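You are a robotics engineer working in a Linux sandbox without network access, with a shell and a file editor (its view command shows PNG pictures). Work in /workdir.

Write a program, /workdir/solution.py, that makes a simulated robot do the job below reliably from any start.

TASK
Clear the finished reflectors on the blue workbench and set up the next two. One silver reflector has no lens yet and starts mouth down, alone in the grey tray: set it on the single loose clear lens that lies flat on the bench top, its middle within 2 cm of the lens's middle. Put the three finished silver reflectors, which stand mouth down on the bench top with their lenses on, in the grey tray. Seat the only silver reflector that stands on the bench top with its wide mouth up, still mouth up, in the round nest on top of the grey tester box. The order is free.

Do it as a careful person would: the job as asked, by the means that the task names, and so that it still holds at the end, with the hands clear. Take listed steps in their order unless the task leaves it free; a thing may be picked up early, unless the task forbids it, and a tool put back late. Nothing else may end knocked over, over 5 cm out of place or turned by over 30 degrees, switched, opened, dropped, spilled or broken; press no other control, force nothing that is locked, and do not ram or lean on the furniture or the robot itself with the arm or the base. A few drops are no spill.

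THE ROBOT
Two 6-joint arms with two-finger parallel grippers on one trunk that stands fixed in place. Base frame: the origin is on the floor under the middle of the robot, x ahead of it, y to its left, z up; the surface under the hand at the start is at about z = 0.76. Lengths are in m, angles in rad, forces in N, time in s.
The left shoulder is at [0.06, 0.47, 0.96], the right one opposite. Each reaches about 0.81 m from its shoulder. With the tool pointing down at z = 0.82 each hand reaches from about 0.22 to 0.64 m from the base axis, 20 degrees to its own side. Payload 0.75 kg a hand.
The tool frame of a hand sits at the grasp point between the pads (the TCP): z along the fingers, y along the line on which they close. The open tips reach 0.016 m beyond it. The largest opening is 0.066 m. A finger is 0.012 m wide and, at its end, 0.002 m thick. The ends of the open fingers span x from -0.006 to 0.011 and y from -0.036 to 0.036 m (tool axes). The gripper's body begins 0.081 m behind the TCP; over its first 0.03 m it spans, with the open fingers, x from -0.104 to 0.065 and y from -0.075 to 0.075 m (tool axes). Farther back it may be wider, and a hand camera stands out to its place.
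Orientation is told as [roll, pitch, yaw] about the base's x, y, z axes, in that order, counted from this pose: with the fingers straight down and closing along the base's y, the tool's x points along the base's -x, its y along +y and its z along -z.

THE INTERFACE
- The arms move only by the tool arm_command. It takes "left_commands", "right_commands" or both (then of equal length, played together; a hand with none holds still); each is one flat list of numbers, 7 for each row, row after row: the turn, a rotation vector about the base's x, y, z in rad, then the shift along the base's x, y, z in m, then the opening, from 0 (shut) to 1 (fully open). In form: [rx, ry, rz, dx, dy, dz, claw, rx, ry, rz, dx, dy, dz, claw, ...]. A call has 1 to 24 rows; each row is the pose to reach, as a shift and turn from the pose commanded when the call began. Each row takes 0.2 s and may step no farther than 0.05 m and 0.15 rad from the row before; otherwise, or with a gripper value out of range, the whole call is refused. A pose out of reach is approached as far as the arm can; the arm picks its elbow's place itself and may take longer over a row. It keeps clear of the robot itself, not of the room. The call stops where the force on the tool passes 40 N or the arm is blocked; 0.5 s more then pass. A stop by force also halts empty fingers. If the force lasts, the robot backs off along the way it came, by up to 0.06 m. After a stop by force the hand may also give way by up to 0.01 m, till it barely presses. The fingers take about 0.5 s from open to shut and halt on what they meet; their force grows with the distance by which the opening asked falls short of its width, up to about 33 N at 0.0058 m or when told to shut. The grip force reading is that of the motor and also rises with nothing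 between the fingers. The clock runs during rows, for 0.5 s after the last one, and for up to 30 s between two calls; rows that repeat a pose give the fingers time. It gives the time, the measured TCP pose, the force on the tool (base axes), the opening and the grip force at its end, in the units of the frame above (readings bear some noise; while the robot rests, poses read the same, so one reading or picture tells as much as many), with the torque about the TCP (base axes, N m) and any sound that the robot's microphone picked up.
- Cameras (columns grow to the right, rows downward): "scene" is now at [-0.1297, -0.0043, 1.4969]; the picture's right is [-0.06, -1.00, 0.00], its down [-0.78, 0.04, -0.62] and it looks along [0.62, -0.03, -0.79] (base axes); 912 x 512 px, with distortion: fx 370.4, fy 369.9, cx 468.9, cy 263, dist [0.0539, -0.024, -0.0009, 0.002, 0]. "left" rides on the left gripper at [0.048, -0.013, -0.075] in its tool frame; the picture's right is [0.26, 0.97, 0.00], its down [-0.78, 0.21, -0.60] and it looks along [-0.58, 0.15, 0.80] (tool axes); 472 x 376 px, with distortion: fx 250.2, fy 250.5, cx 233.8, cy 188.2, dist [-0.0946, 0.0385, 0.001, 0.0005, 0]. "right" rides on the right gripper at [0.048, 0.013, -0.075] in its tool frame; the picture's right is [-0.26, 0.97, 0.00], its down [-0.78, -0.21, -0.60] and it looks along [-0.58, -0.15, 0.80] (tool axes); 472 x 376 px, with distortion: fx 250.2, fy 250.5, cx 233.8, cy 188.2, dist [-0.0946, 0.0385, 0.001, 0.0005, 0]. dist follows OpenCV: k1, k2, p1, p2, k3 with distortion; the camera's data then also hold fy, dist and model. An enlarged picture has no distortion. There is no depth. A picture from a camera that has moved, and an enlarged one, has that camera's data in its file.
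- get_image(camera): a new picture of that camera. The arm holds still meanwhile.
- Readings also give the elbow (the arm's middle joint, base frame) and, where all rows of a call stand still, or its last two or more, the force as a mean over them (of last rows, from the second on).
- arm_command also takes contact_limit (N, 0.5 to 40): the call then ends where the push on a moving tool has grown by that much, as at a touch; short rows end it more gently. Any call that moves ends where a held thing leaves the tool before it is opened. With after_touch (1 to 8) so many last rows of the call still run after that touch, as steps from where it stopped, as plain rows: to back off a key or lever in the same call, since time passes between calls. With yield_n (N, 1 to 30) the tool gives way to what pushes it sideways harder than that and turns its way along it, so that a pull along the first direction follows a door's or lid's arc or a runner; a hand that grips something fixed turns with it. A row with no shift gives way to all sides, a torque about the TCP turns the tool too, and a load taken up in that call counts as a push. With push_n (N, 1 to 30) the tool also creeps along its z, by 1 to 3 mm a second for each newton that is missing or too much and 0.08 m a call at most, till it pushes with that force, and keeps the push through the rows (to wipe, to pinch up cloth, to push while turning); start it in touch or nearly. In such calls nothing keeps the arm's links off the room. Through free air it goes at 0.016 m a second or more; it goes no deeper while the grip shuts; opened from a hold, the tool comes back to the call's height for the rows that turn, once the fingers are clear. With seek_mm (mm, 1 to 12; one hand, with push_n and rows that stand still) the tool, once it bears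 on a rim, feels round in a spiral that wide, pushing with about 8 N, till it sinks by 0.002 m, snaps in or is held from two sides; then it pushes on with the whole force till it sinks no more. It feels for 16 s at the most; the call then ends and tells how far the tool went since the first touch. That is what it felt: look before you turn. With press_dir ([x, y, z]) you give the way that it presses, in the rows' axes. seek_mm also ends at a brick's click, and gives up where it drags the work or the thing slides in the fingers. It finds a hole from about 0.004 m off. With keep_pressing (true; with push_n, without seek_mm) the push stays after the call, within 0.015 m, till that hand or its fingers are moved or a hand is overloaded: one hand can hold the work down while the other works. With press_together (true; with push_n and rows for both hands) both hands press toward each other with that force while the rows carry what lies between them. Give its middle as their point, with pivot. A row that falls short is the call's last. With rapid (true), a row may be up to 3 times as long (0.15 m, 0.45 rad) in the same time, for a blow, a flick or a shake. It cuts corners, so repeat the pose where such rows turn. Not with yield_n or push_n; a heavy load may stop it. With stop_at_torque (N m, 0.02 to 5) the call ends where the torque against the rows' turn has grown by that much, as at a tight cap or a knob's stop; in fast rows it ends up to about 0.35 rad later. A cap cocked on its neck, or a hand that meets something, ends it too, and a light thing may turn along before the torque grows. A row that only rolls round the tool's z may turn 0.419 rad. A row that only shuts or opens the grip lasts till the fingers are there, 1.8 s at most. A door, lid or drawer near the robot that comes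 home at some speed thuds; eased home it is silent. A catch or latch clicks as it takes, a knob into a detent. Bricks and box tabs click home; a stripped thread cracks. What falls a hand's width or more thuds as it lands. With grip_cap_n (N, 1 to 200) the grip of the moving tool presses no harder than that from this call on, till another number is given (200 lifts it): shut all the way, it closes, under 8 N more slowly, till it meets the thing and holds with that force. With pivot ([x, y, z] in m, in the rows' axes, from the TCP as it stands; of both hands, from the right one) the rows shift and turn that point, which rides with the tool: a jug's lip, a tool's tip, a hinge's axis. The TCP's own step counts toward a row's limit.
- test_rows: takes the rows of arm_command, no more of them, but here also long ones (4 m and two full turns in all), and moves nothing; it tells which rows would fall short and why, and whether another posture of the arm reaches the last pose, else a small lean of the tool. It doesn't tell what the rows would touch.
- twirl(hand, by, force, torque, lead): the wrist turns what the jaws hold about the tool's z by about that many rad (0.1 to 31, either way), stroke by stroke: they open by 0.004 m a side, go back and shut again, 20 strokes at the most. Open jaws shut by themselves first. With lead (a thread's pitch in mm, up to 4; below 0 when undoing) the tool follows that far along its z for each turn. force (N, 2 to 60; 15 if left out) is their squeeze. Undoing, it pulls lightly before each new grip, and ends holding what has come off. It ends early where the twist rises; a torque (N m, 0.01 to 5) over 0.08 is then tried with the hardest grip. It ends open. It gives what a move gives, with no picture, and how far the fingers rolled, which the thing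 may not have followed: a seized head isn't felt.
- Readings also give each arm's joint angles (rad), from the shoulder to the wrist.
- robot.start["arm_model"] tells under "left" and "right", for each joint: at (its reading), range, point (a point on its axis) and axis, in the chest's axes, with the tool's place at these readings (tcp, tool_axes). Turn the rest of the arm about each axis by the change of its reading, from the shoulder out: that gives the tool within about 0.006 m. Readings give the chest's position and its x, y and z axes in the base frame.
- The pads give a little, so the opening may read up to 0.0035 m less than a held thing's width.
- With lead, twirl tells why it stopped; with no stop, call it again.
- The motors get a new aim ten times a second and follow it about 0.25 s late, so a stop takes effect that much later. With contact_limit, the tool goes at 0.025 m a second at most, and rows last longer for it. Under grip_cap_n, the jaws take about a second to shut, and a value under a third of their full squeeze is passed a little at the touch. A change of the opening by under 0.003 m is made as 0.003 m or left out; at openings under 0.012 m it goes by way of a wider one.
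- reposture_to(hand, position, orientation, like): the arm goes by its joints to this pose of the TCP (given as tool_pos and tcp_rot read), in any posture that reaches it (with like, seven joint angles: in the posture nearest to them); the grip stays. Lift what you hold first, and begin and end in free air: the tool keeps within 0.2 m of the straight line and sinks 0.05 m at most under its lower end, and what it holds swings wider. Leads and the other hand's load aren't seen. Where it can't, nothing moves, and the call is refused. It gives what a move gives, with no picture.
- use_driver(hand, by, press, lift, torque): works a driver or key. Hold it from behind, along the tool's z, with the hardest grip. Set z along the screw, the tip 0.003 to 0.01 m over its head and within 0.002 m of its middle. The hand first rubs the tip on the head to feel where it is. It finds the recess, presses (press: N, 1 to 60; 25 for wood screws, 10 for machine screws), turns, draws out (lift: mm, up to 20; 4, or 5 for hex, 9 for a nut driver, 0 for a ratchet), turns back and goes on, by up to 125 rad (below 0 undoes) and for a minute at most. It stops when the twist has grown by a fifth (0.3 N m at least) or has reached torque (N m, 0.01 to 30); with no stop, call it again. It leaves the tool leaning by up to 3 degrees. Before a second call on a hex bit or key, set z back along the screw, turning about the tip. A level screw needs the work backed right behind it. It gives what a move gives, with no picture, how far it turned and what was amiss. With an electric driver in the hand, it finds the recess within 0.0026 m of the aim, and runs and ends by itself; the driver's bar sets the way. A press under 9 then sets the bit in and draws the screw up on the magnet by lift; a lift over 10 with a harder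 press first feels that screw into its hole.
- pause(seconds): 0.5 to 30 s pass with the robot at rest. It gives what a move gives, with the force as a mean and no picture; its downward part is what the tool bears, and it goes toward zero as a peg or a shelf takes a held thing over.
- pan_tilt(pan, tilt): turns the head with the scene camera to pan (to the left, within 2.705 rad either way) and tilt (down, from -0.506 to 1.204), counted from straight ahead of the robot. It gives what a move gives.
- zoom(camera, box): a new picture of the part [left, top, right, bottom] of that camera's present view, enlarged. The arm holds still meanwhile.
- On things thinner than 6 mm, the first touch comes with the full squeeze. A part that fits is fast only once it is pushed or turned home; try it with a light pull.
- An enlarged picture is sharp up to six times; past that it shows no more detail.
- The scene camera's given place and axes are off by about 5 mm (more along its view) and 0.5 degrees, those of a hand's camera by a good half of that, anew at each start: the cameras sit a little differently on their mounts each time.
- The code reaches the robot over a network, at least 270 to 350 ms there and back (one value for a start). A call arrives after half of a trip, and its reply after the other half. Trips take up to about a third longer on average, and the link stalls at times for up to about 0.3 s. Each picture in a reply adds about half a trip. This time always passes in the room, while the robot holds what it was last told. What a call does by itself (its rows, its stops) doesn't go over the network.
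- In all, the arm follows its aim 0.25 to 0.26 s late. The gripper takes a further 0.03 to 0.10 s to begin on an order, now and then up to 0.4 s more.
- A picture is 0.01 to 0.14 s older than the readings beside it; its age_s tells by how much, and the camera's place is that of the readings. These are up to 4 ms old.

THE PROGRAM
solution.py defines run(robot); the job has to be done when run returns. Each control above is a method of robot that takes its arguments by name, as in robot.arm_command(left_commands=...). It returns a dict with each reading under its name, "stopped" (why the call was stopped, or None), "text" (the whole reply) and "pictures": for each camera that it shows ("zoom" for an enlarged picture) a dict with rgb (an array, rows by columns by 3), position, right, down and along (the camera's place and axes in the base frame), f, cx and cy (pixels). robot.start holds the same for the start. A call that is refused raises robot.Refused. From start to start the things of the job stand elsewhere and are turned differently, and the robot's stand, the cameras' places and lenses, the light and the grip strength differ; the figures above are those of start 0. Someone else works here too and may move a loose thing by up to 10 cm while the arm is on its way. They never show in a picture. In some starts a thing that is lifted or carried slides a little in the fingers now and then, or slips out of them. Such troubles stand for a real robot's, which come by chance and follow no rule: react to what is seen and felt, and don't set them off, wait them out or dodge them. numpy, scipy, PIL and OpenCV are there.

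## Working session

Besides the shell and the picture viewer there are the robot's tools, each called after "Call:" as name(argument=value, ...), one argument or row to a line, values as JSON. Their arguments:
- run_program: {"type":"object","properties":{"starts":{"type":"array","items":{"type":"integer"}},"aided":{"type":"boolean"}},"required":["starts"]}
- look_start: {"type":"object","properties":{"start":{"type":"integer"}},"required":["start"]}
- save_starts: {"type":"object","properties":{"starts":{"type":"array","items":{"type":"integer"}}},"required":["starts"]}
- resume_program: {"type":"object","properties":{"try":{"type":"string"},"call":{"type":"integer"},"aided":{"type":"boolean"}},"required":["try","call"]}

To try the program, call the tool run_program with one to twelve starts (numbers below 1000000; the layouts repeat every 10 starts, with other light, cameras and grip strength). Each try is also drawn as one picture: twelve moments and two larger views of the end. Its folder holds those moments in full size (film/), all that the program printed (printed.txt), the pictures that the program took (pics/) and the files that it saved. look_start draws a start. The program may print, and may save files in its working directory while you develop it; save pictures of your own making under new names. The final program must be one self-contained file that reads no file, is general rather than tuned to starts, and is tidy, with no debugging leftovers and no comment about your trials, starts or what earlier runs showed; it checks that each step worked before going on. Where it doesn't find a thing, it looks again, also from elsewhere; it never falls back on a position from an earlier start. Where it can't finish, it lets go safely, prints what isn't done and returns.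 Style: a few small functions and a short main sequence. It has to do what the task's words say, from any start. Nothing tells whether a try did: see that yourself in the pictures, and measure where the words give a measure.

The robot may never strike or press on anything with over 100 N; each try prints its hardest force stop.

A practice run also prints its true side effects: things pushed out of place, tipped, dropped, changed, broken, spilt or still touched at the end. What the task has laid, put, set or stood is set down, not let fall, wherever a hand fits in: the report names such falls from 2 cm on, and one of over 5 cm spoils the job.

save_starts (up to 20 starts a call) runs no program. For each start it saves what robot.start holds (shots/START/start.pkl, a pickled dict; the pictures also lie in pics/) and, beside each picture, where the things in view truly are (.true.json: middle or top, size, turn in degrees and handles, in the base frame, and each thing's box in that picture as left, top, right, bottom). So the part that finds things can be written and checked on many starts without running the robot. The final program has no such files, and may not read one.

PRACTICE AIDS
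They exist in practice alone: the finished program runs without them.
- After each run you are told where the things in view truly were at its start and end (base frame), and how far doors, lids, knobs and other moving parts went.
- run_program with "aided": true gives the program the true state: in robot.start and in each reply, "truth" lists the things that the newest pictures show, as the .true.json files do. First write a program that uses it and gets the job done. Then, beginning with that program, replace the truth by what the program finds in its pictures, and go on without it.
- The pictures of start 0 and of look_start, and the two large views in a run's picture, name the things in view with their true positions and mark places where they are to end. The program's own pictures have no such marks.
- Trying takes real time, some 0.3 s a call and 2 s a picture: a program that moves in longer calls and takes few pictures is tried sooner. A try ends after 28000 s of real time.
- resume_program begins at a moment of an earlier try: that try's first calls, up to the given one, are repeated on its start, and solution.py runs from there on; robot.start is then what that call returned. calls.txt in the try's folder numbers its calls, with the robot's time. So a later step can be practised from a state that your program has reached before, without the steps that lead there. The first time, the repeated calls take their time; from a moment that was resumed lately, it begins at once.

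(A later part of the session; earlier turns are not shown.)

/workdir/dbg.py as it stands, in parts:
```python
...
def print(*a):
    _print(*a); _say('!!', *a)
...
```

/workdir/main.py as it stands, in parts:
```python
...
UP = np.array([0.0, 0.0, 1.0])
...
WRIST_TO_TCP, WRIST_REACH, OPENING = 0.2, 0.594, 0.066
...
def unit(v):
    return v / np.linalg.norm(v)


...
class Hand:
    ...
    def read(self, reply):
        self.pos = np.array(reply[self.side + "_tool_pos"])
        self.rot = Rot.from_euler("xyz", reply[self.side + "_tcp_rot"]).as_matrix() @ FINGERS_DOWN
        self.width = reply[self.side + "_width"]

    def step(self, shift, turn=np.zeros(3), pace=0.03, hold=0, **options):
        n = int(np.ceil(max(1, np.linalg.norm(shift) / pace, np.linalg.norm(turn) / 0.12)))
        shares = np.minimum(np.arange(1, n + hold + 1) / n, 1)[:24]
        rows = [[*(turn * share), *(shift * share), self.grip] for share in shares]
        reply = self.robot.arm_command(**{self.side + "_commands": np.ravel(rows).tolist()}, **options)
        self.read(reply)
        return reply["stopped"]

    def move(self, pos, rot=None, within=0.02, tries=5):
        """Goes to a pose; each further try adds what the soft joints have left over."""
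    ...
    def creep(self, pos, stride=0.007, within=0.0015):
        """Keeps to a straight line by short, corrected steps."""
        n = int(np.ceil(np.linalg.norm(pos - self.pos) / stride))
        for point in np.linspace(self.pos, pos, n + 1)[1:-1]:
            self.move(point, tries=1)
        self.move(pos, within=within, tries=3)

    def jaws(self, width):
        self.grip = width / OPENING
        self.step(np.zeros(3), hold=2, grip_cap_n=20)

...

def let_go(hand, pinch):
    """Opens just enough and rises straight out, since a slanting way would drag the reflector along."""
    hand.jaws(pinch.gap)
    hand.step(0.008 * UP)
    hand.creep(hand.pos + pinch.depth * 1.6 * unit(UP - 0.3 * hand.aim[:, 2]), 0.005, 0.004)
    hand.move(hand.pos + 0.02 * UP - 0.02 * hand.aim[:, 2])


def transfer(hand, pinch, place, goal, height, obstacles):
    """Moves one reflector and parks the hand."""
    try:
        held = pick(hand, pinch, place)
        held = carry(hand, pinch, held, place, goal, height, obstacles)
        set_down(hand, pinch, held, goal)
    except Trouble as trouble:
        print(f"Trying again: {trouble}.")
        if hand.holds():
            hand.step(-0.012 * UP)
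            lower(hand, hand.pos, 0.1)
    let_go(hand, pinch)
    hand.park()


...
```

```bash
cd /workdir && cp main.py main_v2.py && grep -hE "!!|TEXT" runs/009_start*/dbg.txt | cut -c1-200; grep -B8 -A8 "TEXT" runs/009_start2/dbg.txt | cut -c1-150 | head -40; grep -hE "check_hold" runs/009_start*/dbg.txt | awk 'NR%2==0' | cut -c12-80; grep -hE "lower" runs/009_start*/dbg.txt | cut -c1-90
```

```text
   TEXT call 66 ['stopped in row 1 (left hand): the force on the tool passed its limit at 40 N (the readings are from after the stop); the commanded pose is now the measured one']
creep call 49 at 588.4 58.7 837.7 err -3.2 0.5 -4.9 w 3.6 f [24.5, -20.1, -5.8]
   fit#10 share 0.76 d 0.1 -2.2 1.5 axis [1.9 2.4]
check_hold edge -1.0 0.5 -10.5 axis [0.6 1.6] w 3.6
creep call 52 at 589.1 59.2 859.6 err -0.7 -0.5 -2.0 w 3.6 f [4.2, -2.9, -8.1]
   fit#11 share 0.75 d 0.5 -0.1 0.2 axis [2. 1.]
check_hold edge -0.9 0.5 -10.5 axis [0.7 2.1] w 3.4
creep call 62 at 341.4 67.6 811.5 err 2.3 -1.3 1.4 w 3.6 f [-3.7, 8.0, 4.9]
lower True call 65 at 345.0 64.4 809.4 f [-7.6, 11.8, 10.8]
   TEXT call 66 ['stopped in row 1 (left hand): the force on the tool passed its limit at 40 N (the readings are from after the stop); the commanded p
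jaws call 66 at 345.9 64.4 810.3 w 13.0 f [-1.6, 4.7, 0.2]
creep call 72 at 342.1 67.7 826.2 err 0.5 -1.8 -0.0 w 13.4 f [1.2, -3.7, -7.3]
transfer call 75 580.5 69.2 810.0 -> 339.4 67.6 763.0
picture scene#1 call 76
survey tray 619.2 71.0 yaw 2.4 necks ['387.1 165.3', '346.3 264.1', '342.0 63.4', '450.5 254.8'] lens None
   fit#12 share 0.93 d -0.6 1.9 6.8 axis [1.4 2.3]
inspect at 450.5 254.8 810.0 offset -6.3 1.7 -4.6
   fit#13 share 0.80 d 1.5 1.2 1.4 axis [1.1 2.2]
edge -0.7 0.7 -9.0 axis [0.  4.6] w 3.5
edge -0.7 0.7 -9.0 axis [0.2 4.6] w 3.7
edge -0.9 0.8 -12.4 axis [-0.7  3.2] w 3.7
edge -0.6 0.7 -8.5 axis [1.4 4.4] w 3.5
edge -0.0 0.1 -19.0 axis [-1.  -2.4] w 2.5
edge -0.9 0.5 -10.5 axis [0.7 2.1] w 3.4
edge -1.1 0.5 -10.3 axis [0.8 2.7] w 3.6
edge -1.2 0.5 -9.4 axis [-0.3  2.7] w 3.4
edge -1.2 0.5 -12.2 axis [-0.1  2.6] w 3.6
edge -0.3 -0.0 -18.9 axis [-1.5 -1.8] w 2.7
edge -1.3 0.4 -7.9 axis [0.1 3.4] w 3.7
edge -1.1 0.5 -7.9 axis [0.3 4.5] w 3.7
edge -1.2 0.5 -8.1 axis [0.5 3.7] w 3.7
edge -0.9 0.4 -10.3 axis [0.4 2. ] w 3.3
edge -0.4 -0.1 -20.6 axis [-1.4 -1.7] w 2.6
edge -1.0 0.5 -8.7 axis [0.5 4.3] w 3.5
edge -1.1 0.5 -9.1 axis [-0.3  4.6] w 3.5
edge -1.2 0.5 -9.1 axis [-0.9  3.5] w 3.5
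edge -1.1 0.4 -9.7 axis [-0.4  3.3] w 3.5
edge -1.0 -0.1 -19.0 axis [-2.1 -2.2] w 1.9
lower True call 61 at 417.1 41.7 813.2 f [-6.8, 5.8, 11.0]
lower True call 113 at 668.4 147.9 824.6 f [15.7, -7.3, 6.9]
lower True call 164 at 583.2 55.2 821.8 f [10.9, -8.3, 7.5]
lower True call 216 at 577.9 145.3 824.5 f [-2.1, 1.9, 10.5]
lower True call 276 at 561.9 -291.1 847.4 f [9.9, 6.2, 14.7]
lower True call 65 at 345.0 64.4 809.4 f [-7.6, 11.8, 10.8]
lower True call 119 at 665.8 153.2 820.1 f [4.6, -0.7, 7.6]
lower True call 179 at 579.1 60.1 820.8 f [-3.3, -0.5, 8.3]
lower True call 227 at 578.4 149.1 823.6 f [3.1, -2.5, 4.7]
lower True call 286 at 565.7 -284.1 849.7 f [4.8, 8.3, 15.7]
lower True call 67 at 442.4 67.7 812.9 f [1.4, -1.4, 8.4]
lower True call 123 at 666.4 157.4 820.9 f [2.5, -1.1, 5.2]
lower True call 174 at 582.6 63.9 817.8 f [2.1, -2.6, 7.5]
lower True call 223 at 581.4 151.9 816.6 f [2.5, -0.8, 5.5]
lower True call 285 at 567.2 -269.9 849.0 f [-6.3, 8.4, 14.8]
lower True call 63 at 453.9 52.2 817.3 f [-3.2, 3.4, 9.8]
lower True call 116 at 665.6 147.6 818.4 f [7.3, -3.9, 5.0]
lower True call 168 at 580.0 54.3 816.5 f [10.6, -6.9, 8.2]
lower True call 218 at 575.8 145.3 818.1 f [-9.6, 6.4, 7.7]
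lower True call 273 at 564.4 -275.9 853.4 f [-4.0, 1.9, 13.5]
```

```bash
cd /workdir && python - <<'EOF'
s=open('main.py').read()
a=s[s.index('def let_go'):s.index('def transfer')]
s=s.replace(a,'''def let_go(hand, pinch):
    """Eases off, opens just enough and rises straight out, since a slanting way would drag the reflector along."""
    hand.step(0.008 * UP)
    hand.jaws(0.7 * pinch.gap)
    way_out = unit(UP - 0.4 * hand.aim[:, 2])
    hand.creep(hand.pos + 0.005 * way_out, within=0.0025)
    hand.grip = pinch.gap / OPENING
    hand.creep(hand.pos + 1.2 * pinch.depth * way_out, 0.006, 0.004)
    hand.move(hand.pos + 0.04 * way_out)


''')
open('main.py','w').write(s)
EOF
cat main.py dbg.py > solution.py
```

```text
(no output)
```

Call:
run_program(
  starts=[5,6,7,8,9],
)

```text
start 5: the program ran to its end; ended at 390 s after 293 calls; force stops 0; side effects: none; picture: runs/010_start5/film.png
truly, at the start (base frame, m): reflector middle [0.578, 0.067, 0.787], turned -61.0 degrees; unbagged clear lens middle [0.465, 0.085, 0.761], turned -90.0 degrees; finished reflector middle [0.385, 0.165, 0.786], turned -90.0 degrees; grey work tray top [0.62, 0.07, 0.764], turned -88.0 degrees; finished reflector middle [0.45, 0.255, 0.786], turned -50.0 degrees; finished reflector middle [0.345, 0.265, 0.786], turned -10.0 degrees; reflector middle [0.383, -0.274, 0.783], turned 81.0 degrees; tester nest top [0.59, -0.305, 0.805], turned -90.0 degrees; bagged clear lens middle [0.391, -0.095, 0.774], turned -5.0 degrees; bagged clear lens middle [0.388, -0.096, 0.772], turned -22.0 degrees; bagged clear lens middle [0.386, -0.093, 0.769], turned -39.0 degrees; bagged clear lens middle [0.383, -0.095, 0.767], turned -56.0 degrees; bagged clear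 lens middle [0.381, -0.092, 0.764], turned -73.0 degrees; lens bag middle [0.404, -0.084, 0.77]; bagged clear lens middle [0.379, -0.093, 0.762], turned -90.0 degrees; clear lens middle [0.385, 0.165, 0.761], turned -90.0 degrees
truly, at the end (base frame, m): reflector middle [0.465, 0.086, 0.786], turned -28.0 degrees; unbagged clear lens middle [0.465, 0.085, 0.761], turned -90.0 degrees; finished reflector middle [0.571, 0.065, 0.79], turned -160.0 degrees; grey work tray top [0.62, 0.069, 0.764], turned -88.0 degrees; finished reflector middle [0.654, 0.157, 0.79], turned -105.0 degrees; finished reflector middle [0.571, 0.153, 0.79], turned -79.0 degrees; reflector middle [0.591, -0.305, 0.828], turned 88.0 degrees; tester nest top [0.59, -0.305, 0.805], turned -90.0 degrees; front flap of the packing carton middle [0.397, 0.448, 0.899], turned to 35.0 degrees (shut -90.0, open 120.0); rubber stamp middle [0.335, -0.495, 0.799], turned -90.0 degrees; felt polishing stick middle [0.29, 0.437, 0.77], turned -88.0 degrees; ink pad middle [0.405, -0.395, 0.768], turned -90.0 degrees; count button middle [0.408, -0.562, 0.799], slid to -0.0 (shut 0.0, open 0.003); right flap of the packing carton middle [0.566, 0.36, 0.905], turned to 30.0 degrees (shut -90.0, open 120.0); sponge middle [0.325, 0.57, 0.771]; reset button middle [0.408, -0.598, 0.799], slid to -0.0 (shut 0.0, open 0.003)
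truly, parts that move: front flap of the packing carton turns from -90 (shut) to 120 (open) degrees: 35 at the start, 35 to 35 on the way, 35 at the end; right flap of the packing carton turns from -90 (shut) to 120 (open) degrees: 30 at the start, 30 to 30 on the way, 30 at the end; count button slides from 0 (shut) to 3 (open) mm: -0 at the start, -0 to -0 on the way, -0 at the end; back flap of the packing carton turns from -90 (shut) to 120 (open) degrees: 20 at the start, 20 to 20 on the way, 20 at the end; left flap of the packing carton turns from -90 (shut) to 120 (open) degrees: 25 at the start, 25 to 25 on the way, 25 at the end; power switch turns from -12 (shut) to 12 (open) degrees: -12 at the start, -12 to -12 on the way, -12 at the end; test button slides from 0 (shut) to 3 (open) mm: -0 at the start, -0 to -0 on the way, -0 at the end; sensor arm turns from 0 (shut) to 120 (open) degrees: 120 at the start, 120 to 120 on the way, 120 at the end

start 6: the program ran to its end; ended at 371 s after 297 calls; force stops 0; side effects: none; picture: runs/010_start6/film.png
truly, at the start (base frame, m): reflector middle [0.578, 0.067, 0.787], turned -61.0 degrees; unbagged clear lens middle [0.446, 0.057, 0.761], turned 155.0 degrees; finished reflector middle [0.385, 0.165, 0.786], turned -90.0 degrees; grey work tray top [0.62, 0.07, 0.764], turned -88.0 degrees; finished reflector middle [0.45, 0.255, 0.786], turned -50.0 degrees; finished reflector middle [0.345, 0.265, 0.786], turned -10.0 degrees; reflector middle [0.45, -0.221, 0.783], turned -99.0 degrees; tester nest top [0.59, -0.305, 0.805], turned -90.0 degrees; front flap of the packing carton middle [0.397, 0.448, 0.899], turned to 35.0 degrees (shut -90.0, open 120.0); clear lens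 middle [0.345, 0.265, 0.761], turned -10.0 degrees; right flap of the packing carton middle [0.566, 0.36, 0.905], turned to 30.0 degrees (shut -90.0, open 120.0); clear lens middle [0.385, 0.165, 0.761], turned -90.0 degrees; clear lens middle [0.45, 0.255, 0.761], turned -50.0 degrees; bagged clear lens middle [0.391, -0.095, 0.774], turned -5.0 degrees; bagged clear lens middle [0.388, -0.096, 0.772], turned -22.0 degrees; bagged clear lens middle [0.386, -0.093, 0.769], turned -39.0 degrees
truly, at the end (base frame, m): reflector middle [0.451, 0.059, 0.786], turned -36.0 degrees; unbagged clear lens middle [0.446, 0.057, 0.761], turned 155.0 degrees; finished reflector middle [0.575, 0.07, 0.79], turned -152.0 degrees; grey work tray top [0.62, 0.069, 0.764], turned -88.0 degrees; finished reflector middle [0.657, 0.161, 0.79], turned -108.0 degrees; finished reflector middle [0.571, 0.157, 0.79], turned -80.0 degrees; reflector middle [0.589, -0.304, 0.828], turned -98.0 degrees; tester nest top [0.59, -0.305, 0.805], turned -90.0 degrees; front flap of the packing carton middle [0.397, 0.448, 0.899], turned to 35.0 degrees (shut -90.0, open 120.0); rubber stamp middle [0.335, -0.495, 0.799], turned -90.0 degrees; felt polishing stick middle [0.29, 0.437, 0.77], turned -88.0 degrees; ink pad middle [0.405, -0.395, 0.768], turned -90.0 degrees; count button middle [0.408, -0.562, 0.799], slid to -0.0 (shut 0.0, open 0.003); right flap of the packing carton middle [0.566, 0.36, 0.905], turned to 30.0 degrees (shut -90.0, open 120.0); reset button middle [0.408, -0.598, 0.799], slid to -0.0 (shut 0.0, open 0.003); sponge middle [0.325, 0.57, 0.771]
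truly, parts that move: front flap of the packing carton turns from -90 (shut) to 120 (open) degrees: 35 at the start, 35 to 35 on the way, 35 at the end; right flap of the packing carton turns from -90 (shut) to 120 (open) degrees: 30 at the start, 30 to 30 on the way, 30 at the end; count button slides from 0 (shut) to 3 (open) mm: -0 at the start, -0 to -0 on the way, -0 at the end; back flap of the packing carton turns from -90 (shut) to 120 (open) degrees: 20 at the start, 20 to 20 on the way, 20 at the end; reset button slides from 0 (shut) to 3 (open) mm: -0 at the start, -0 to -0 on the way, -0 at the end; power switch turns from -12 (shut) to 12 (open) degrees: -12 at the start, -12 to -12 on the way, -12 at the end; test button slides from 0 (shut) to 3 (open) mm: -0 at the start, -0 to -0 on the way, -0 at the end; sensor arm turns from 0 (shut) to 120 (open) degrees: 120 at the start, 120 to 120 on the way, 120 at the end

start 7: the program ran to its end; ended at 371 s after 292 calls; force stops 0; side effects: none; picture: runs/010_start7/film.png
truly, at the start (base frame, m): reflector middle [0.578, 0.067, 0.787], turned -61.0 degrees; unbagged clear lens middle [0.465, 0.085, 0.761], turned -90.0 degrees; finished reflector middle [0.385, 0.165, 0.786], turned -90.0 degrees; grey work tray top [0.62, 0.07, 0.764], turned -88.0 degrees; finished reflector middle [0.45, 0.255, 0.786], turned -50.0 degrees; finished reflector middle [0.345, 0.265, 0.786], turned -10.0 degrees; reflector middle [0.453, -0.267, 0.783], turned -130.0 degrees; tester nest top [0.59, -0.305, 0.805], turned -90.0 degrees; bagged clear lens middle [0.391, -0.095, 0.774], turned -5.0 degrees; bagged clear lens middle [0.388, -0.096, 0.772], turned -22.0 degrees; bagged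 clear lens middle [0.386, -0.093, 0.769], turned -39.0 degrees; bagged clear lens middle [0.383, -0.095, 0.767], turned -56.0 degrees; bagged clear lens middle [0.381, -0.092, 0.764], turned -73.0 degrees; bagged clear lens middle [0.379, -0.093, 0.762], turned -90.0 degrees; lens bag middle [0.404, -0.084, 0.77]; clear lens middle [0.385, 0.165, 0.761], turned -90.0 degrees
truly, at the end (base frame, m): reflector middle [0.468, 0.088, 0.786], turned -25.0 degrees; unbagged clear lens middle [0.465, 0.085, 0.761], turned -90.0 degrees; finished reflector middle [0.576, 0.071, 0.79], turned -152.0 degrees; grey work tray top [0.62, 0.07, 0.764], turned -88.0 degrees; finished reflector middle [0.658, 0.161, 0.79], turned -108.0 degrees; finished reflector middle [0.574, 0.161, 0.79], turned -83.0 degrees; reflector middle [0.59, -0.303, 0.828], turned -120.0 degrees; tester nest top [0.59, -0.305, 0.805], turned -90.0 degrees; front flap of the packing carton middle [0.397, 0.448, 0.899], turned to 35.0 degrees (shut -90.0, open 120.0); rubber stamp middle [0.335, -0.495, 0.799], turned -90.0 degrees; felt polishing stick middle [0.29, 0.437, 0.77], turned -88.0 degrees; ink pad middle [0.405, -0.395, 0.768], turned -90.0 degrees; count button middle [0.408, -0.562, 0.799], slid to -0.0 (shut 0.0, open 0.003); right flap of the packing carton middle [0.566, 0.36, 0.905], turned to 30.0 degrees (shut -90.0, open 120.0); reset button middle [0.408, -0.598, 0.799], slid to -0.0 (shut 0.0, open 0.003); sponge middle [0.325, 0.57, 0.771]
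truly, parts that move: front flap of the packing carton turns from -90 (shut) to 120 (open) degrees: 35 at the start, 35 to 35 on the way, 35 at the end; count button slides from 0 (shut) to 3 (open) mm: -0 at the start, -0 to -0 on the way, -0 at the end; right flap of the packing carton turns from -90 (shut) to 120 (open) degrees: 30 at the start, 30 to 30 on the way, 30 at the end; back flap of the packing carton turns from -90 (shut) to 120 (open) degrees: 20 at the start, 20 to 20 on the way, 20 at the end; reset button slides from 0 (shut) to 3 (open) mm: -0 at the start, -0 to -0 on the way, -0 at the end; power switch turns from -12 (shut) to 12 (open) degrees: -12 at the start, -12 to -12 on the way, -12 at the end; test button slides from 0 (shut) to 3 (open) mm: -0 at the start, -0 to -0 on the way, -0 at the end; sensor arm turns from 0 (shut) to 120 (open) degrees: 120 at the start, 120 to 120 on the way, 120 at the end

start 8: the program ran to its end; ended at 377 s after 299 calls; force stops 0; side effects: none; picture: runs/010_start8/film.png
truly, at the start (base frame, m): reflector middle [0.578, 0.067, 0.787], turned -61.0 degrees; unbagged clear lens middle [0.456, 0.065, 0.761], turned -3.0 degrees; finished reflector middle [0.385, 0.165, 0.786], turned -90.0 degrees; grey work tray top [0.62, 0.07, 0.764], turned -88.0 degrees; finished reflector middle [0.45, 0.255, 0.786], turned -50.0 degrees; finished reflector middle [0.345, 0.265, 0.786], turned -10.0 degrees; reflector middle [0.47, -0.222, 0.783], turned 78.0 degrees; tester nest top [0.59, -0.305, 0.805], turned -90.0 degrees; front flap of the packing carton middle [0.397, 0.448, 0.899], turned to 35.0 degrees (shut -90.0, open 120.0); bagged clear lens middle [0.391, -0.095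, 0.774], turned -5.0 degrees; right flap of the packing carton middle [0.566, 0.36, 0.905], turned to 30.0 degrees (shut -90.0, open 120.0); bagged clear lens middle [0.388, -0.096, 0.772], turned -22.0 degrees; bagged clear lens middle [0.386, -0.093, 0.769], turned -39.0 degrees; bagged clear lens middle [0.383, -0.095, 0.767], turned -56.0 degrees; clear lens middle [0.345, 0.265, 0.761], turned -10.0 degrees; bagged clear lens middle [0.381, -0.092, 0.764], turned -73.0 degrees
truly, at the end (base frame, m): reflector middle [0.457, 0.059, 0.786], turned -52.0 degrees; unbagged clear lens middle [0.455, 0.065, 0.761], turned -3.0 degrees; finished reflector middle [0.573, 0.065, 0.79], turned -154.0 degrees; grey work tray top [0.619, 0.07, 0.764], turned -88.0 degrees; finished reflector middle [0.654, 0.156, 0.79], turned -109.0 degrees; finished reflector middle [0.569, 0.151, 0.79], turned -83.0 degrees; reflector middle [0.59, -0.304, 0.828], turned 84.0 degrees; tester nest top [0.59, -0.305, 0.805], turned -90.0 degrees; front flap of the packing carton middle [0.397, 0.448, 0.899], turned to 35.0 degrees (shut -90.0, open 120.0); rubber stamp middle [0.335, -0.495, 0.799], turned -90.0 degrees; felt polishing stick middle [0.29, 0.437, 0.77], turned -88.0 degrees; ink pad middle [0.405, -0.395, 0.768], turned -90.0 degrees; count button middle [0.408, -0.562, 0.799], slid to -0.0 (shut 0.0, open 0.003); right flap of the packing carton middle [0.566, 0.36, 0.905], turned to 30.0 degrees (shut -90.0, open 120.0); sponge middle [0.325, 0.57, 0.771]; reset button middle [0.408, -0.598, 0.799], slid to -0.0 (shut 0.0, open 0.003)
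truly, parts that move: front flap of the packing carton turns from -90 (shut) to 120 (open) degrees: 35 at the start, 35 to 35 on the way, 35 at the end; right flap of the packing carton turns from -90 (shut) to 120 (open) degrees: 30 at the start, 30 to 30 on the way, 30 at the end; count button slides from 0 (shut) to 3 (open) mm: -0 at the start, -0 to -0 on the way, -0 at the end; back flap of the packing carton turns from -90 (shut) to 120 (open) degrees: 20 at the start, 20 to 20 on the way, 20 at the end; reset button slides from 0 (shut) to 3 (open) mm: -0 at the start, -0 to -0 on the way, -0 at the end; left flap of the packing carton turns from -90 (shut) to 120 (open) degrees: 25 at the start, 25 to 25 on the way, 25 at the end; power switch turns from -12 (shut) to 12 (open) degrees: -12 at the start, -12 to -12 on the way, -12 at the end; test button slides from 0 (shut) to 3 (open) mm: -0 at the start, -0 to -0 on the way, -0 at the end

start 9: the program ran to its end; ended at 407 s after 320 calls; force stops 0; side effects: none; picture: runs/010_start9/film.png
truly, at the start (base frame, m): reflector middle [0.578, 0.067, 0.787], turned -61.0 degrees; unbagged clear lens middle [0.387, 0.062, 0.761], turned 37.0 degrees; finished reflector middle [0.385, 0.165, 0.786], turned -90.0 degrees; grey work tray top [0.62, 0.07, 0.764], turned -88.0 degrees; finished reflector middle [0.45, 0.255, 0.786], turned -50.0 degrees; finished reflector middle [0.345, 0.265, 0.786], turned -10.0 degrees; reflector middle [0.321, -0.268, 0.783], turned -32.0 degrees; tester nest top [0.59, -0.305, 0.805], turned -90.0 degrees; front flap of the packing carton middle [0.397, 0.449, 0.899], turned to 35.0 degrees (shut -90.0, open 120.0); bagged clear lens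 middle [0.391, -0.095, 0.774], turned -5.0 degrees; bagged clear lens middle [0.388, -0.096, 0.772], turned -22.0 degrees; clear lens middle [0.385, 0.165, 0.761], turned -90.0 degrees; clear lens middle [0.345, 0.265, 0.761], turned -10.0 degrees; bagged clear lens middle [0.386, -0.093, 0.769], turned -39.0 degrees; bagged clear lens middle [0.383, -0.095, 0.767], turned -56.0 degrees; bagged clear lens middle [0.381, -0.092, 0.764], turned -73.0 degrees
truly, at the end (base frame, m): reflector middle [0.394, 0.06, 0.786], turned -11.0 degrees; unbagged clear lens middle [0.387, 0.062, 0.761], turned 37.0 degrees; finished reflector middle [0.576, 0.069, 0.79], turned -161.0 degrees; grey work tray top [0.618, 0.071, 0.764], turned -88.0 degrees; finished reflector middle [0.657, 0.162, 0.79], turned -109.0 degrees; finished reflector middle [0.569, 0.159, 0.79], turned -80.0 degrees; reflector middle [0.589, -0.306, 0.828], turned -27.0 degrees; tester nest top [0.59, -0.305, 0.805], turned -90.0 degrees; front flap of the packing carton middle [0.397, 0.449, 0.899], turned to 35.0 degrees (shut -90.0, open 120.0); rubber stamp middle [0.335, -0.495, 0.799], turned -90.0 degrees; felt polishing stick middle [0.29, 0.437, 0.77], turned -88.0 degrees; ink pad middle [0.405, -0.395, 0.768], turned -90.0 degrees; count button middle [0.408, -0.562, 0.799], slid to -0.0 (shut 0.0, open 0.003); right flap of the packing carton middle [0.565, 0.36, 0.905], turned to 30.0 degrees (shut -90.0, open 120.0); sponge middle [0.325, 0.57, 0.771]; reset button middle [0.408, -0.598, 0.799], slid to -0.0 (shut 0.0, open 0.003)
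truly, parts that move: front flap of the packing carton turns from -90 (shut) to 120 (open) degrees: 35 at the start, 35 to 35 on the way, 35 at the end; right flap of the packing carton turns from -90 (shut) to 120 (open) degrees: 30 at the start, 30 to 30 on the way, 30 at the end; count button slides from 0 (shut) to 3 (open) mm: -0 at the start, -0 to -0 on the way, -0 at the end; reset button slides from 0 (shut) to 3 (open) mm: -0 at the start, -0 to -0 on the way, -0 at the end; back flap of the packing carton turns from -90 (shut) to 120 (open) degrees: 20 at the start, 20 to 20 on the way, 20 at the end; power switch turns from -12 (shut) to 12 (open) degrees: -12 at the start, -12 to -12 on the way, -12 at the end; test button slides from 0 (shut) to 3 (open) mm: -0 at the start, -0 to -0 on the way, -0 at the end; sensor arm turns from 0 (shut) to 120 (open) degrees: 120 at the start, 120 to 120 on the way, 120 at the end
Trying again: the left arm does not get to its place.
```

```bash
cd /workdir && cp main.py main_v3.py && grep -B7 -A6 '!!' runs/010_start9/dbg.txt | cut -c1-150; grep -h TEXT runs/010_start*/dbg.txt | cut -c1-200
cat > fr.py <<'EOF'
import pickle,sys,glob,numpy as np, main as M
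from scipy.spatial.transform import Rotation as Rot
st=pickle.load(open('shots/0/start.pkl','rb'))
def fk(m,q):
    pts=np.array(m['point']);ax=np.array(m['axis']);tcp=np.array(m['tcp']);R=np.array(m['tool_axes']).T
    for j in range(7):
        if j==2: continue
        T=Rot.from_rotvec(ax[j]/np.linalg.norm(ax[j])*(q[j]-m['at'][j])).as_matrix()
        pts[j+1:]=(pts[j+1:]-pts[j])@T.T+pts[j]; ax[j+1:]=ax[j+1:]@T.T; tcp=T@(tcp-pts[j])+pts[j]; R=T@R
    k=[0,1,3,4,5,6]
    return tcp,R,np.vstack([np.cross(ax[k],tcp-pts[k]).T,ax[k].T])
for d in sys.argv[1:]:
    SC,ST=pickle.load(open(d+'/scenes.pkl','rb'))
    for side in ('left',):
        S=[r for r in ST if r[1]==side]; cp,cR=S[0][3].copy(),S[0][7].copy(); E=[];D=[];qp=np.array(S[0][6])
        for r in S[1:]:
            c=np.array(r[8]); cp=cp+c[3:6]; cR=Rot.from_rotvec(c[:3]).as_matrix()@cR
            q=np.array(r[6]); J=fk(st['arm_model'][side],q)[2]
            e=np.linalg.solve(J,np.r_[cp-r[3],Rot.from_matrix(cR@r[7].T).as_rotvec()])
            if abs(q[5])>.4 and r[3][2]<.9: E.append(e);D.append((q-qp)[[0,1,3,4,5,6]])
            qp=q
        E=np.array(E);D=np.array(D)
        print(d[-6:],' | '.join('%5.1f±%.1f %5.1f±%.1f'%tuple(1e3*x for x in (np.median(E[D[:,j]>.004,j]),np.std(E[D[:,j]>.004,j]),np.median(E[D[:,j]<-.004,j]),np.std(E[D[:,j]<-.004,j]))) for j in range(6)))
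EOF
python fr.py runs/010_start* runs/009_start[034]
```

```text
calibrate -0.1 0.3 -3.0
picture scene#0 call 19
survey tray 617.3 65.7 yaw 1.5 necks ['384.9 163.2', '345.6 263.7', '450.5 253.3', '578.6 63.9'] lens 386.0 59.7
   fit#6 share 0.89 d 3.6 -6.0 0.5 axis [-0.5  0.3]
inspect at 386.0 59.7 763.0 offset 3.6 -6.0 0.5
   fit#7 share 0.93 d -5.4 5.2 1.0 axis [-0.5 -1.4]
inspect at 578.6 63.9 810.0 offset -1.7 -0.8 1.5
!! Trying again: the left arm does not get to its place.
jaws call 34 at 565.5 65.9 837.9 w 9.9 f [-3.3, 2.9, -8.7]
creep call 36 at 564.9 67.0 843.6 err -0.0 -0.7 -0.8 w 9.9 f [22.5, -17.8, -4.0]
creep call 38 at 563.4 66.3 855.9 err 0.0 1.7 -0.4 w 13.0 f [16.1, -14.1, -6.1]
transfer call 42 578.6 63.9 810.0 -> 386.0 59.7 763.0
picture scene#1 call 43
survey tray 617.2 65.7 yaw 1.5 necks ['384.9 163.2', '345.6 263.7', '450.5 253.3', '578.5 63.9'] lens 386.0 59.7
start5  10.4±2.2   4.5±2.3 |  17.3±14.6 -37.4±20.8 |  24.2±17.3  10.5±18.0 | -25.7±9.1 -28.5±11.0 | -37.4±28.8 -20.8±25.1 |  34.6±11.4  31.0±9.9
start6  10.0±1.4   3.5±2.0 |  11.9±11.5 -39.7±17.3 |  23.8±14.6  -2.7±17.7 | -28.7±14.1 -31.3±14.1 | -26.7±24.9 -10.6±23.8 |  35.5±13.2  31.0±12.0
start7   9.6±1.3   3.6±1.9 |  14.4±11.6 -35.6±16.8 |  16.3±14.6  -5.7±13.5 | -27.5±10.4 -30.6±11.5 |  -1.6±24.6  -8.9±22.0 |  36.5±10.7  29.7±9.5
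start8   7.6±1.1   3.5±1.9 |  11.3±14.0 -42.4±18.1 |  22.9±14.5  -1.2±12.4 | -24.8±14.4 -28.8±20.4 | -17.1±22.1 -31.8±20.9 |  31.3±20.8  27.2±14.7
start9   8.3±1.4   3.4±3.0 |  15.2±10.7 -44.2±17.9 |  15.8±17.8  -8.0±14.2 | -23.5±9.6 -25.3±8.9 | -22.7±23.2 -29.1±23.2 |  25.8±9.5  25.2±9.3
start0  10.0±2.2   5.8±2.4 |  11.0±15.4 -33.2±22.1 |  26.0±20.8  13.5±17.3 | -31.4±9.8 -35.4±10.6 | -22.2±29.5 -10.8±26.9 |  39.6±11.8  37.4±10.0
start3   8.7±1.9   3.3±2.3 |  15.4±11.7 -29.0±18.6 |  13.4±13.9 -11.0±14.7 | -22.4±10.2 -26.8±13.3 |  -3.4±21.7  -5.0±19.3 |  30.7±13.4  25.0±9.0
start4   9.4±1.9   3.0±1.7 |  11.2±11.7 -37.4±19.2 |  28.4±16.7   6.4±16.8 | -27.7±10.6 -33.1±10.8 |   0.5±26.1 -34.5±23.4 |  35.4±8.6  29.4±10.4
```

```bash
cd /workdir && cat > st.py <<'EOF'
import pickle,sys,numpy as np
SC,ST=pickle.load(open(sys.argv[1]+'/scenes.pkl','rb'))
a,b=int(sys.argv[2]),int(sys.argv[3])
for r in ST:
    if a<=r[0]<=b: print(r[0],r[1][0],np.round(r[3]*1e3,1),'w%.1f'%(r[4]*1e3),'f',r[5],'cmd',np.round(np.array(r[8][:6])*1e3).astype(int) if r[8] else None,np.round(np.array(r[6])[[0,1,3,4,5,6]]*1e3).astype(int) if len(sys.argv)>4 else '')
EOF
python st.py runs/010_start9 25 33 j; python st.py runs/010_start9 44 72 j
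```

```text
25 l [530.5  89.6 945. ] w53.1 f [-17.3, 13.3, -3.1] cmd [   1  -10 -818  173   40   40] [  667   553  1248    54   789 -1588]
26 l [557.9  74.5 871.7] w53.1 f [-16.6, 14.3, 1.2] cmd [ 37 -28   4  28 -18 -70] [  670   754  1136     2   714 -1564]
28 l [566.4  63.2 845.1] w13.0 f [-17.0, 15.0, 3.2] cmd [ 24 -15   0  10 -11 -27] [  688   845  1058   -52   702 -1522]
29 l [571.   59.6 843. ] w13.0 f [-20.9, 17.3, 1.8] cmd [ 4  2 -3  3  0 -2] [  688   871  1018   -51   716 -1536]
30 l [569.4  62.5 837.6] w13.0 f [6.6, -7.2, 1.6] cmd [-1  8  8 -2  4  0] [  684   871  1030   -45   714 -1536]
31 l [568.8  64.6 835.3] w13.0 f [16.3, -11.5, -0.9] cmd [-4 -6  4  0  1  6] [  684   871  1035   -54   716 -1520]
32 l [567.   64.2 833.3] w13.0 f [22.6, -18.9, -3.6] cmd [ -8 -11  -9   0  -1   8] [  684   871  1040   -44   712 -1536]
33 l [566.6  65.3 837.3] w13.0 f [6.9, -5.2, -8.1] cmd [0 0 0 0 0 8] [  684   862  1044   -45   721 -1536]
44 l [329.5  44.  893.6] w53.1 f [-5.6, 17.4, -0.2] cmd [  37 -551  151   65 -363 -162] [1211  520 1487 -613 1098   68]
45 l [361.3  45.3 849.3] w53.1 f [-7.7, 15.8, 2.8] cmd [ -8   0   2  34   2 -46] [1150  625 1468 -648 1000   75]
47 l [362.4  46.3 865.5] w53.1 f [-0.3, 1.8, -8.8] cmd [-13   2   3   0   0  40] [1145  606 1435 -614 1054   21]
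48 l [362.6  44.8 889.5] w53.1 f [0.2, 1.3, -8.9] cmd [-27 -12  -1  -1  -1  23] [1145  560 1433 -606 1070   10]
49 l [526.7  91.3 946.4] w53.1 f [-17.8, 13.0, -3.5] cmd [  35    4 -823  166   48   38] [  675   546  1251    26   810 -1573]
50 l [552.3  77.1 877.6] w53.1 f [-15.9, 14.1, 1.0] cmd [ 40 -31   6  26 -17 -70] [  682   731  1155   -40   731 -1534]
52 l [569.3  63.2 843. ] w12.8 f [-18.2, 15.5, 2.5] cmd [ -5 -11  -2  17 -14 -33] [  684   857  1045   -54   702 -1525]
54 l [571.   58.7 832.4] w13.0 f [-20.3, 14.9, 2.8] cmd [ -5   5   0   5  -4 -11] [  684   890  1014   -37   702 -1536]
55 l [576.1  56.9 832.5] w13.0 f [-21.5, 17.3, 1.4] cmd [ 3 -5  3  3  0  0] [  682   906   986   -38   703 -1538]
56 l [575.9  58.7 830. ] w13.0 f [4.9, -4.3, 2.7] cmd [ 6  4  3 -2  2  0] [  682   908   988   -47   707 -1529]
57 l [575.2  59.7 828.5] w13.0 f [11.3, -8.3, 0.3] cmd [ 2  2 -3 -2  0  2] [  682   908   991   -51   707 -1527]
58 l [574.2  59.8 827.9] w13.0 f [13.1, -10.3, -1.5] cmd [-4 -1 -3 -1 -1  4] [  684   908   993   -51   710 -1525]
60 l [573.   59.3 826.1] w13.0 f [5.7, -3.5, 0.9] cmd [-9 -4 -3  1 -2 -1] [  684   908   998   -44   707 -1538]
61 l [578.   54.6 835.4] w13.0 f [-22.5, 17.6, 2.0] cmd [-6 -7  4  4 -3 -1] [  684   908   977   -40   702 -1539]
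62 l [577.1  56.4 826.5] w13.0 f [-21.4, 18.7, 0.9] cmd [ 14  14   4  -1   2 -10] [  684   923   970   -45   710 -1529]
63 l [578.3  55.2 824.4] w13.0 f [-23.3, 19.1, 0.7] cmd [ 3  0 -3  2 -1 -3] [  684   934   956   -45   712 -1529]
64 l [580.7  53.6 820. ] w13.0 f [-23.4, 17.5, 2.9] cmd [ 1  1 -3  2 -2 -4] [  684   955   932   -45   716 -1541]
65 l [582.8  51.  817.7] w12.8 f [-23.6, 18.5, 1.7] cmd [-3  4  8  2 -1 -2] [  684   974   902   -42   728 -1541]
66 l [583.7  50.8 818.5] w3.5 f [-24.5, 19.3, 2.0] cmd [0 0 0 0 0 0] [  682   979   888   -40   740 -1531]
67 l [583.9  51.1 818.5] w3.5 f [-9.6, 8.6, 0.3] cmd [ 2 -6 -4  0  0  5] [  682   979   888   -44   740 -1531]
68 l [583.   51.6 818. ] w3.5 f [-0.7, 2.7, -2.3] cmd [ 0 -4 -3  0  0  9] [  684   979   888   -47   747 -1536]
69 l [580.7  53.2 818.8] w3.5 f [4.5, -3.3, -7.4] cmd [-10  -3   3   1  -1  15] [  684   977   881   -44   775 -1538]
70 l [581.9  51.9 825.8] w3.5 f [-0.7, 0.6, -8.0] cmd [-21 -21   3   3  -2  14] [  684   969   880   -40   775 -1532]
71 l [585.3  48.4 837.4] w3.5 f [24.8, -20.7, -6.1] cmd [ -9 -15  -4   2  -1   7] [  684   953   880   -38   757 -1536]
```

```bash
cd /workdir && cat > fr2.py <<'EOF'
import pickle,sys,glob,numpy as np, main as M
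from scipy.spatial.transform import Rotation as Rot
st=pickle.load(open('shots/0/start.pkl','rb'))
def fk(m,q):
    pts=np.array(m['point']);ax=np.array(m['axis']);tcp=np.array(m['tcp']);R=np.array(m['tool_axes']).T
    for j in range(7):
        if j==2: continue
        T=Rot.from_rotvec(ax[j]/np.linalg.norm(ax[j])*(q[j]-m['at'][j])).as_matrix()
        pts[j+1:]=(pts[j+1:]-pts[j])@T.T+pts[j]; ax[j+1:]=ax[j+1:]@T.T; tcp=T@(tcp-pts[j])+pts[j]; R=T@R
    k=[0,1,3,4,5,6]
    return tcp,R,np.vstack([np.cross(ax[k],tcp-pts[k]).T,ax[k].T])
k6=[0,1,3,4,5,6]
if __name__=='__main__':
  for d in sys.argv[1:]:
    SC,ST=pickle.load(open(d+'/scenes.pkl','rb'))
    for side in ('left',):
        S=[r for r in ST if r[1]==side]; X=[];Y=[];T=[];D=[]
        for p,r in zip(S[1:],S[2:]):
            c=np.array(r[8]); q=np.array(r[6]); J=fk(st['arm_model'][side],q)[2]; Jp=fk(st['arm_model'][side],np.array(p[6]))[2]
            tau=J.T@np.r_[r[5],r[9]]; taup=Jp.T@np.r_[p[5],p[9]]; dq=(q-p[6])[k6]
            if abs(q[5])>.4 and r[3][2]<.9:
                T.append(tau);D.append(dq)
                if np.linalg.norm(c[3:6])<.012: X.append(np.linalg.solve(J,np.r_[c[3:6],c[:3]])-dq);Y.append(tau-taup)
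        X,Y,T,D=map(np.array,(X,Y,T,D)); K=(X*Y).sum(0)/(X*X).sum(0)
        print(d[-6:],'K',np.round(K,1),'res',np.round(np.std(Y-K*X,0),2))
        print('       ',' | '.join('%5.2f±%.2f %5.2f±%.2f'%(np.median(T[D[:,j]>.006,j]),np.std(T[D[:,j]>.006,j]),np.median(T[D[:,j]<-.006,j]),np.std(T[D[:,j]<-.006,j])) for j in range(6)))
EOF
python fr2.py runs/010_start* runs/009_start[034]
```

```text
start5 K [ -74.3  -26.3 -384.6  -15.3   -7.     1.5] res [0.69 1.85 2.54 0.26 1.97 0.08]
        -0.46±0.72 -0.25±0.68 | -0.54±1.70  3.53±1.72 | -3.27±1.37  4.17±1.84 |  0.15±0.31 -0.03±0.35 | -0.24±2.08  0.29±2.29 |  0.04±0.05 -0.04±0.05
start6 K [ -79.9  -36.  -340.7   -6.9   55.1    1.9] res [0.55 2.   2.48 0.22 1.9  0.05]
        -0.17±1.04  0.20±0.91 | -1.09±2.03  3.07±2.09 | -4.17±1.66  4.73±1.49 |  0.10±0.45 -0.05±0.38 | -0.02±2.30 -0.11±2.44 |  0.03±0.03 -0.03±0.04
start7 K [ -20.4  -66.8 -337.2  -12.3   38.     0.4] res [0.68 1.94 2.57 0.28 1.86 0.05]
        -0.84±1.08  0.22±0.96 | -1.00±2.03  3.17±1.96 | -4.24±2.17  5.34±1.54 |  0.23±0.44 -0.20±0.40 | -0.09±2.02 -0.23±2.46 |  0.02±0.03 -0.01±0.03
start8 K [ -63.2  -23.2 -317.6   -5.3  -30.8    2.3] res [0.66 1.69 2.54 0.21 1.97 0.07]
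        -0.25±0.49  0.12±0.69 | -0.72±1.74  2.11±1.66 | -3.87±1.40  4.56±1.41 | -0.01±0.28 -0.02±0.26 | -0.19±2.11  0.03±2.11 |  0.05±0.03 -0.05±0.05
start9 K [  -5.6  -28.9 -281.1  -22.9   41.1   -3. ] res [0.7  1.96 2.8  0.27 1.94 0.08]
        -0.69±0.88 -0.26±0.83 | -0.17±1.98  2.87±1.94 | -3.19±2.29  5.07±1.89 |  0.29±0.35  0.00±0.51 | -0.34±2.04 -0.09±2.57 |  0.05±0.04 -0.04±0.06
start0 K [ -44.5  -50.3 -324.    -5.5   13.1    1.2] res [0.63 2.16 2.51 0.26 1.94 0.07]
        -0.25±1.02  0.21±0.74 |  0.17±1.81  3.53±1.61 | -3.97±1.93  5.12±1.19 |  0.14±0.34  0.02±0.41 |  0.08±2.06  0.35±2.12 |  0.04±0.03 -0.04±0.04
start3 K [ -47.   -49.  -276.3   -8.1  -19.3    0.8] res [0.62 1.86 2.39 0.21 1.58 0.07]
        -0.42±0.99 -0.02±0.64 | -0.57±1.53  3.20±1.51 | -3.30±1.92  3.64±1.64 |  0.08±0.35 -0.05±0.32 | -0.35±2.33  0.44±1.83 |  0.03±0.04 -0.03±0.04
start4 K [ -37.5  -22.2 -469.    -8.8  -35.4    1.1] res [0.56 2.4  2.68 0.24 2.32 0.05]
        -0.64±1.21  0.08±0.83 | -0.66±1.94  4.02±1.83 | -3.39±2.26  5.24±1.59 |  0.17±0.44 -0.07±0.42 |  0.45±2.21 -0.00±2.26 |  0.03±0.03 -0.03±0.04
```

```bash
cd /workdir && cat > fr3.py <<'EOF'
import pickle,sys,numpy as np
from fr2 import *
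import matplotlib; matplotlib.use('Agg'); import matplotlib.pyplot as plt
EOF
python fr3.py 2>&1 | tail -1; cat > fr3.py <<'EOF'
import pickle,sys,numpy as np
from fr2 import *
SC,ST=pickle.load(open(sys.argv[1]+'/scenes.pkl','rb')); side='left'; m=st['arm_model'][side]
S=[r for r in ST if r[1]==side]; cp,cR=S[0][3].copy(),S[0][7].copy(); qp=np.array(S[0][6])
for r in S[1:]:
    c=np.array(r[8]); cp=cp+c[3:6]; cR=Rot.from_rotvec(c[:3]).as_matrix()@cR
    q=np.array(r[6]); p0,R0,J=fk(m,q); qc=q.copy()
    for _ in range(4):
        p,R,J=fk(m,qc); qc[k6]+=np.linalg.solve(J,np.r_[(cp-r[3])-(p-p0),Rot.from_matrix(cR@r[7].T@(R@R0.T).T).as_rotvec()])
    if int(sys.argv[2])<=r[0]<=int(sys.argv[3]): print(r[0],'dq',' '.join('%4d'%x for x in (q-qp)[k6]*1e3),'  lag',' '.join('%4d'%x for x in (qc-q)[k6]*1e3),' cart',np.round((cp-r[3])*1e3).astype(int),r[5])
    qp=q
EOF
python fr3.py runs/010_start9 49 100
```

```text
ModuleNotFoundError: No module named 'matplotlib'
49 dq -470  -14 -182  632 -260 -1583   lag    2   -3    0  -16  -29   16  cart [ 4 -2  5] [-17.8, 13.0, -3.5]
50 dq    7  184  -95  -66  -79   38   lag    6    1    0  -31  -41   25  cart [ 5 -5  3] [-15.9, 14.1, 1.0]
52 dq    2  126 -110  -13  -29    9   lag    3    0   -1  -18  -35   18  cart [ 5 -5  4] [-18.2, 15.5, 2.5]
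54 dq    0   33  -30   17    0  -11   lag    2    8  -16  -26  -31   24  cart [ 8 -4  4] [-20.3, 14.9, 2.8]
55 dq   -2   16  -28   -1    1   -2   lag    3    0   -2  -32  -30   30  cart [ 5 -2  4] [-21.5, 17.3, 1.4]
56 dq    0    2    2   -9    4    9   lag    4   -8    6  -31  -27   27  cart [ 4 -2  6] [4.9, -4.3, 2.7]
57 dq    0    0    3   -3    0    2   lag    5  -18   13  -26  -28   22  cart [ 2 -3 10] [11.3, -8.3, 0.3]
58 dq    2    0    2    0    3    2   lag    5  -27   18  -20  -32   16  cart [ 2 -4 14] [13.1, -10.3, -1.5]
60 dq    0    0    5    6   -3  -13   lag    4  -22    9  -19  -40   20  cart [ 5 -5 15] [5.7, -3.5, 0.9]
61 dq    0    0  -21    3   -5    0   lag    4   -2    0  -24  -30   26  cart [ 4 -4  5] [-22.5, 17.6, 2.0]
62 dq    0   15   -7   -4    8   10   lag    4    0   -1  -25  -30   23  cart [ 4 -4  4] [-21.4, 18.7, 0.9]
63 dq    0   11  -14    0    2    0   lag    3    4   -8  -22  -26   16  cart [ 5 -4  3] [-23.3, 19.1, 0.7]
64 dq    0   20  -23    0    4  -12   lag    3    4  -11  -21  -22   25  cart [ 5 -4  4] [-23.4, 17.5, 2.9]
65 dq    0   19  -30    2   12    0   lag    3    0   -1  -25  -27   32  cart [ 4 -3  4] [-23.6, 18.5, 1.7]
66 dq   -2    5  -14    2   12   10   lag    4   -4   12  -26  -39   22  cart [ 4 -2  3] [-24.5, 19.3, 2.0]
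67 dq    0    0    0   -3    0    0   lag    4  -14   15  -27  -37   19  cart [ 3 -3  7] [-9.6, 8.6, 0.3]
68 dq    2    0    0   -3    7   -5   lag    3  -29   13  -20  -29   18  cart [ 4 -4 17] [-0.7, 2.7, -2.3]
69 dq    0   -2   -7    3   28   -2   lag    3  -48   15  -18  -41   21  cart [ 7 -6 31] [4.5, -3.3, -7.4]
70 dq    0   -8   -1    3    0    6   lag    3  -57   15  -20  -50   18  cart [ 9 -7 38] [-0.7, 0.6, -8.0]
71 dq    0  -16    0    2  -18   -4   lag    2  -50   15  -23  -41   16  cart [ 7 -5 33] [24.8, -20.7, -6.1]
73 dq    0   -2  -14    0   32   -2   lag    3  -50   -5  -23  -23   17  cart [ 8 -6 39] [-2.1, 0.7, -9.1]
74 dq    0    0  -62    0   58   -2   lag    3  -55   18  -23  -39   17  cart [ 6 -4 35] [-3.5, 2.0, -9.3]
75 dq    0   -5    9    1   -7    0   lag    3  -62   40  -25  -51   19  cart [ 5 -2 32] [16.4, -13.9, -5.6]
76 dq    0   -7   25    0  -10   -2   lag    3  -61   37  -28  -50   24  cart [ 5 -3 32] [28.0, -23.7, -3.6]
77 dq  122 -322  595 -192 -312  278   lag    9  -45   32  -71  -49   75  cart [ 1 -3 22] [16.5, -15.7, -4.5]
78 dq  294  -23   30 -520  455 1355   lag    7   15  -17  -23   10   31  cart [ 2 -4  0] [-7.5, 16.6, 0.7]
79 dq  -11   28    0   39  -36   -2   lag    0   19  -17  -18    2   20  cart [ 4 -2 -3] [-3.1, 4.3, 4.9]
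81 dq   -2    9   -2    3   -2   -6   lag    0   13  -16  -28    3   20  cart [ 5 -2  0] [-8.6, 16.8, 1.1]
82 dq   -6    0   -2   -3   -3   -5   lag    4    5   -9  -31    3   25  cart [ 3 -3  3] [0.7, -2.7, 1.6]
83 dq    0    0    0    0    0   -4   lag    7   -2   -3  -32    3   32  cart [ 2 -3  5] [1.1, -2.7, 0.7]
84 dq    2    0    0    0    0    7   lag    9   -8    0  -34    4   33  cart [ 1 -2  8] [6.9, -9.8, -1.6]
85 dq    0    0    4   -7   -5   10   lag   10    0    2  -36   -2   38  cart [ 0 -3  3] [4.2, -9.5, 1.9]
86 dq    4    4    9  -20  -21   26   lag    6   14   -2  -26    1   26  cart [ 0 -1 -4] [1.8, -4.0, 6.0]
87 dq   -2   22    4    0  -11   -2   lag    5   18   -8  -23    8   29  cart [ 1 -1 -5] [0.9, -3.3, 5.3]
88 dq    0   16    0    0   -3   11   lag    5   15  -10  -28    7   31  cart [ 2 -2 -3] [-1.5, 2.0, 4.5]
89 dq    0    7    0  -13   -9   20   lag    5   15   -7  -25    4   23  cart [ 1 -1 -4] [0.7, -3.1, 5.6]
90 dq    0    2    0   -6   -7    7   lag    5   17   -5  -24    5   25  cart [ 0  0 -6] [2.0, -3.9, 5.3]
91 dq    0    3    7   -5   -7   11   lag    6   18   -7  -25    6   22  cart [ 0 -1 -5] [1.8, -3.7, 5.0]
92 dq    0    4    0   -9   -5    6   lag    6   18   -7  -22    8   23  cart [ 0 -1 -6] [1.1, -4.3, 7.0]
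93 dq    2    0    4   -8   -5    7   lag    5   23   -9  -17    9   23  cart [ 0  0 -8] [2.2, -6.4, 8.7]
94 dq    0    2    2   -4   -4    5   lag    4   27   -7  -17    7   24  cart [  0   1 -11] [1.1, -4.8, 10.0]
95 dq    0    0    0    0    0   -7   lag    3   11   -8   -6   17   15  cart [ 0  1 -3] [2.9, -8.5, 4.1]
96 dq    0   -2    0    2    0   -3   lag    3   11   -7  -10   16   19  cart [ 0  1 -3] [-2.8, 6.4, -0.4]
97 dq    0    0   -6   31   21  -27   lag    3    6  -18  -10   20   17  cart [ 2 -2  3] [-2.1, 5.4, 1.3]
98 dq    0    0   -8   16   11  -10   lag    4    2  -21  -26   15   26  cart [ 5 -4  8] [-5.7, 12.6, -0.8]
99 dq    0    0   -9  -14    3    4   lag    6   -2  -16  -28    7   31  cart [ 3 -6  9] [-5.7, 12.1, -1.9]
100 dq    0    0    0    2    0    0   lag    7  -19   -5  -29    4   29  cart [ 3 -6 15] [-2.6, 4.6, -5.3]
```

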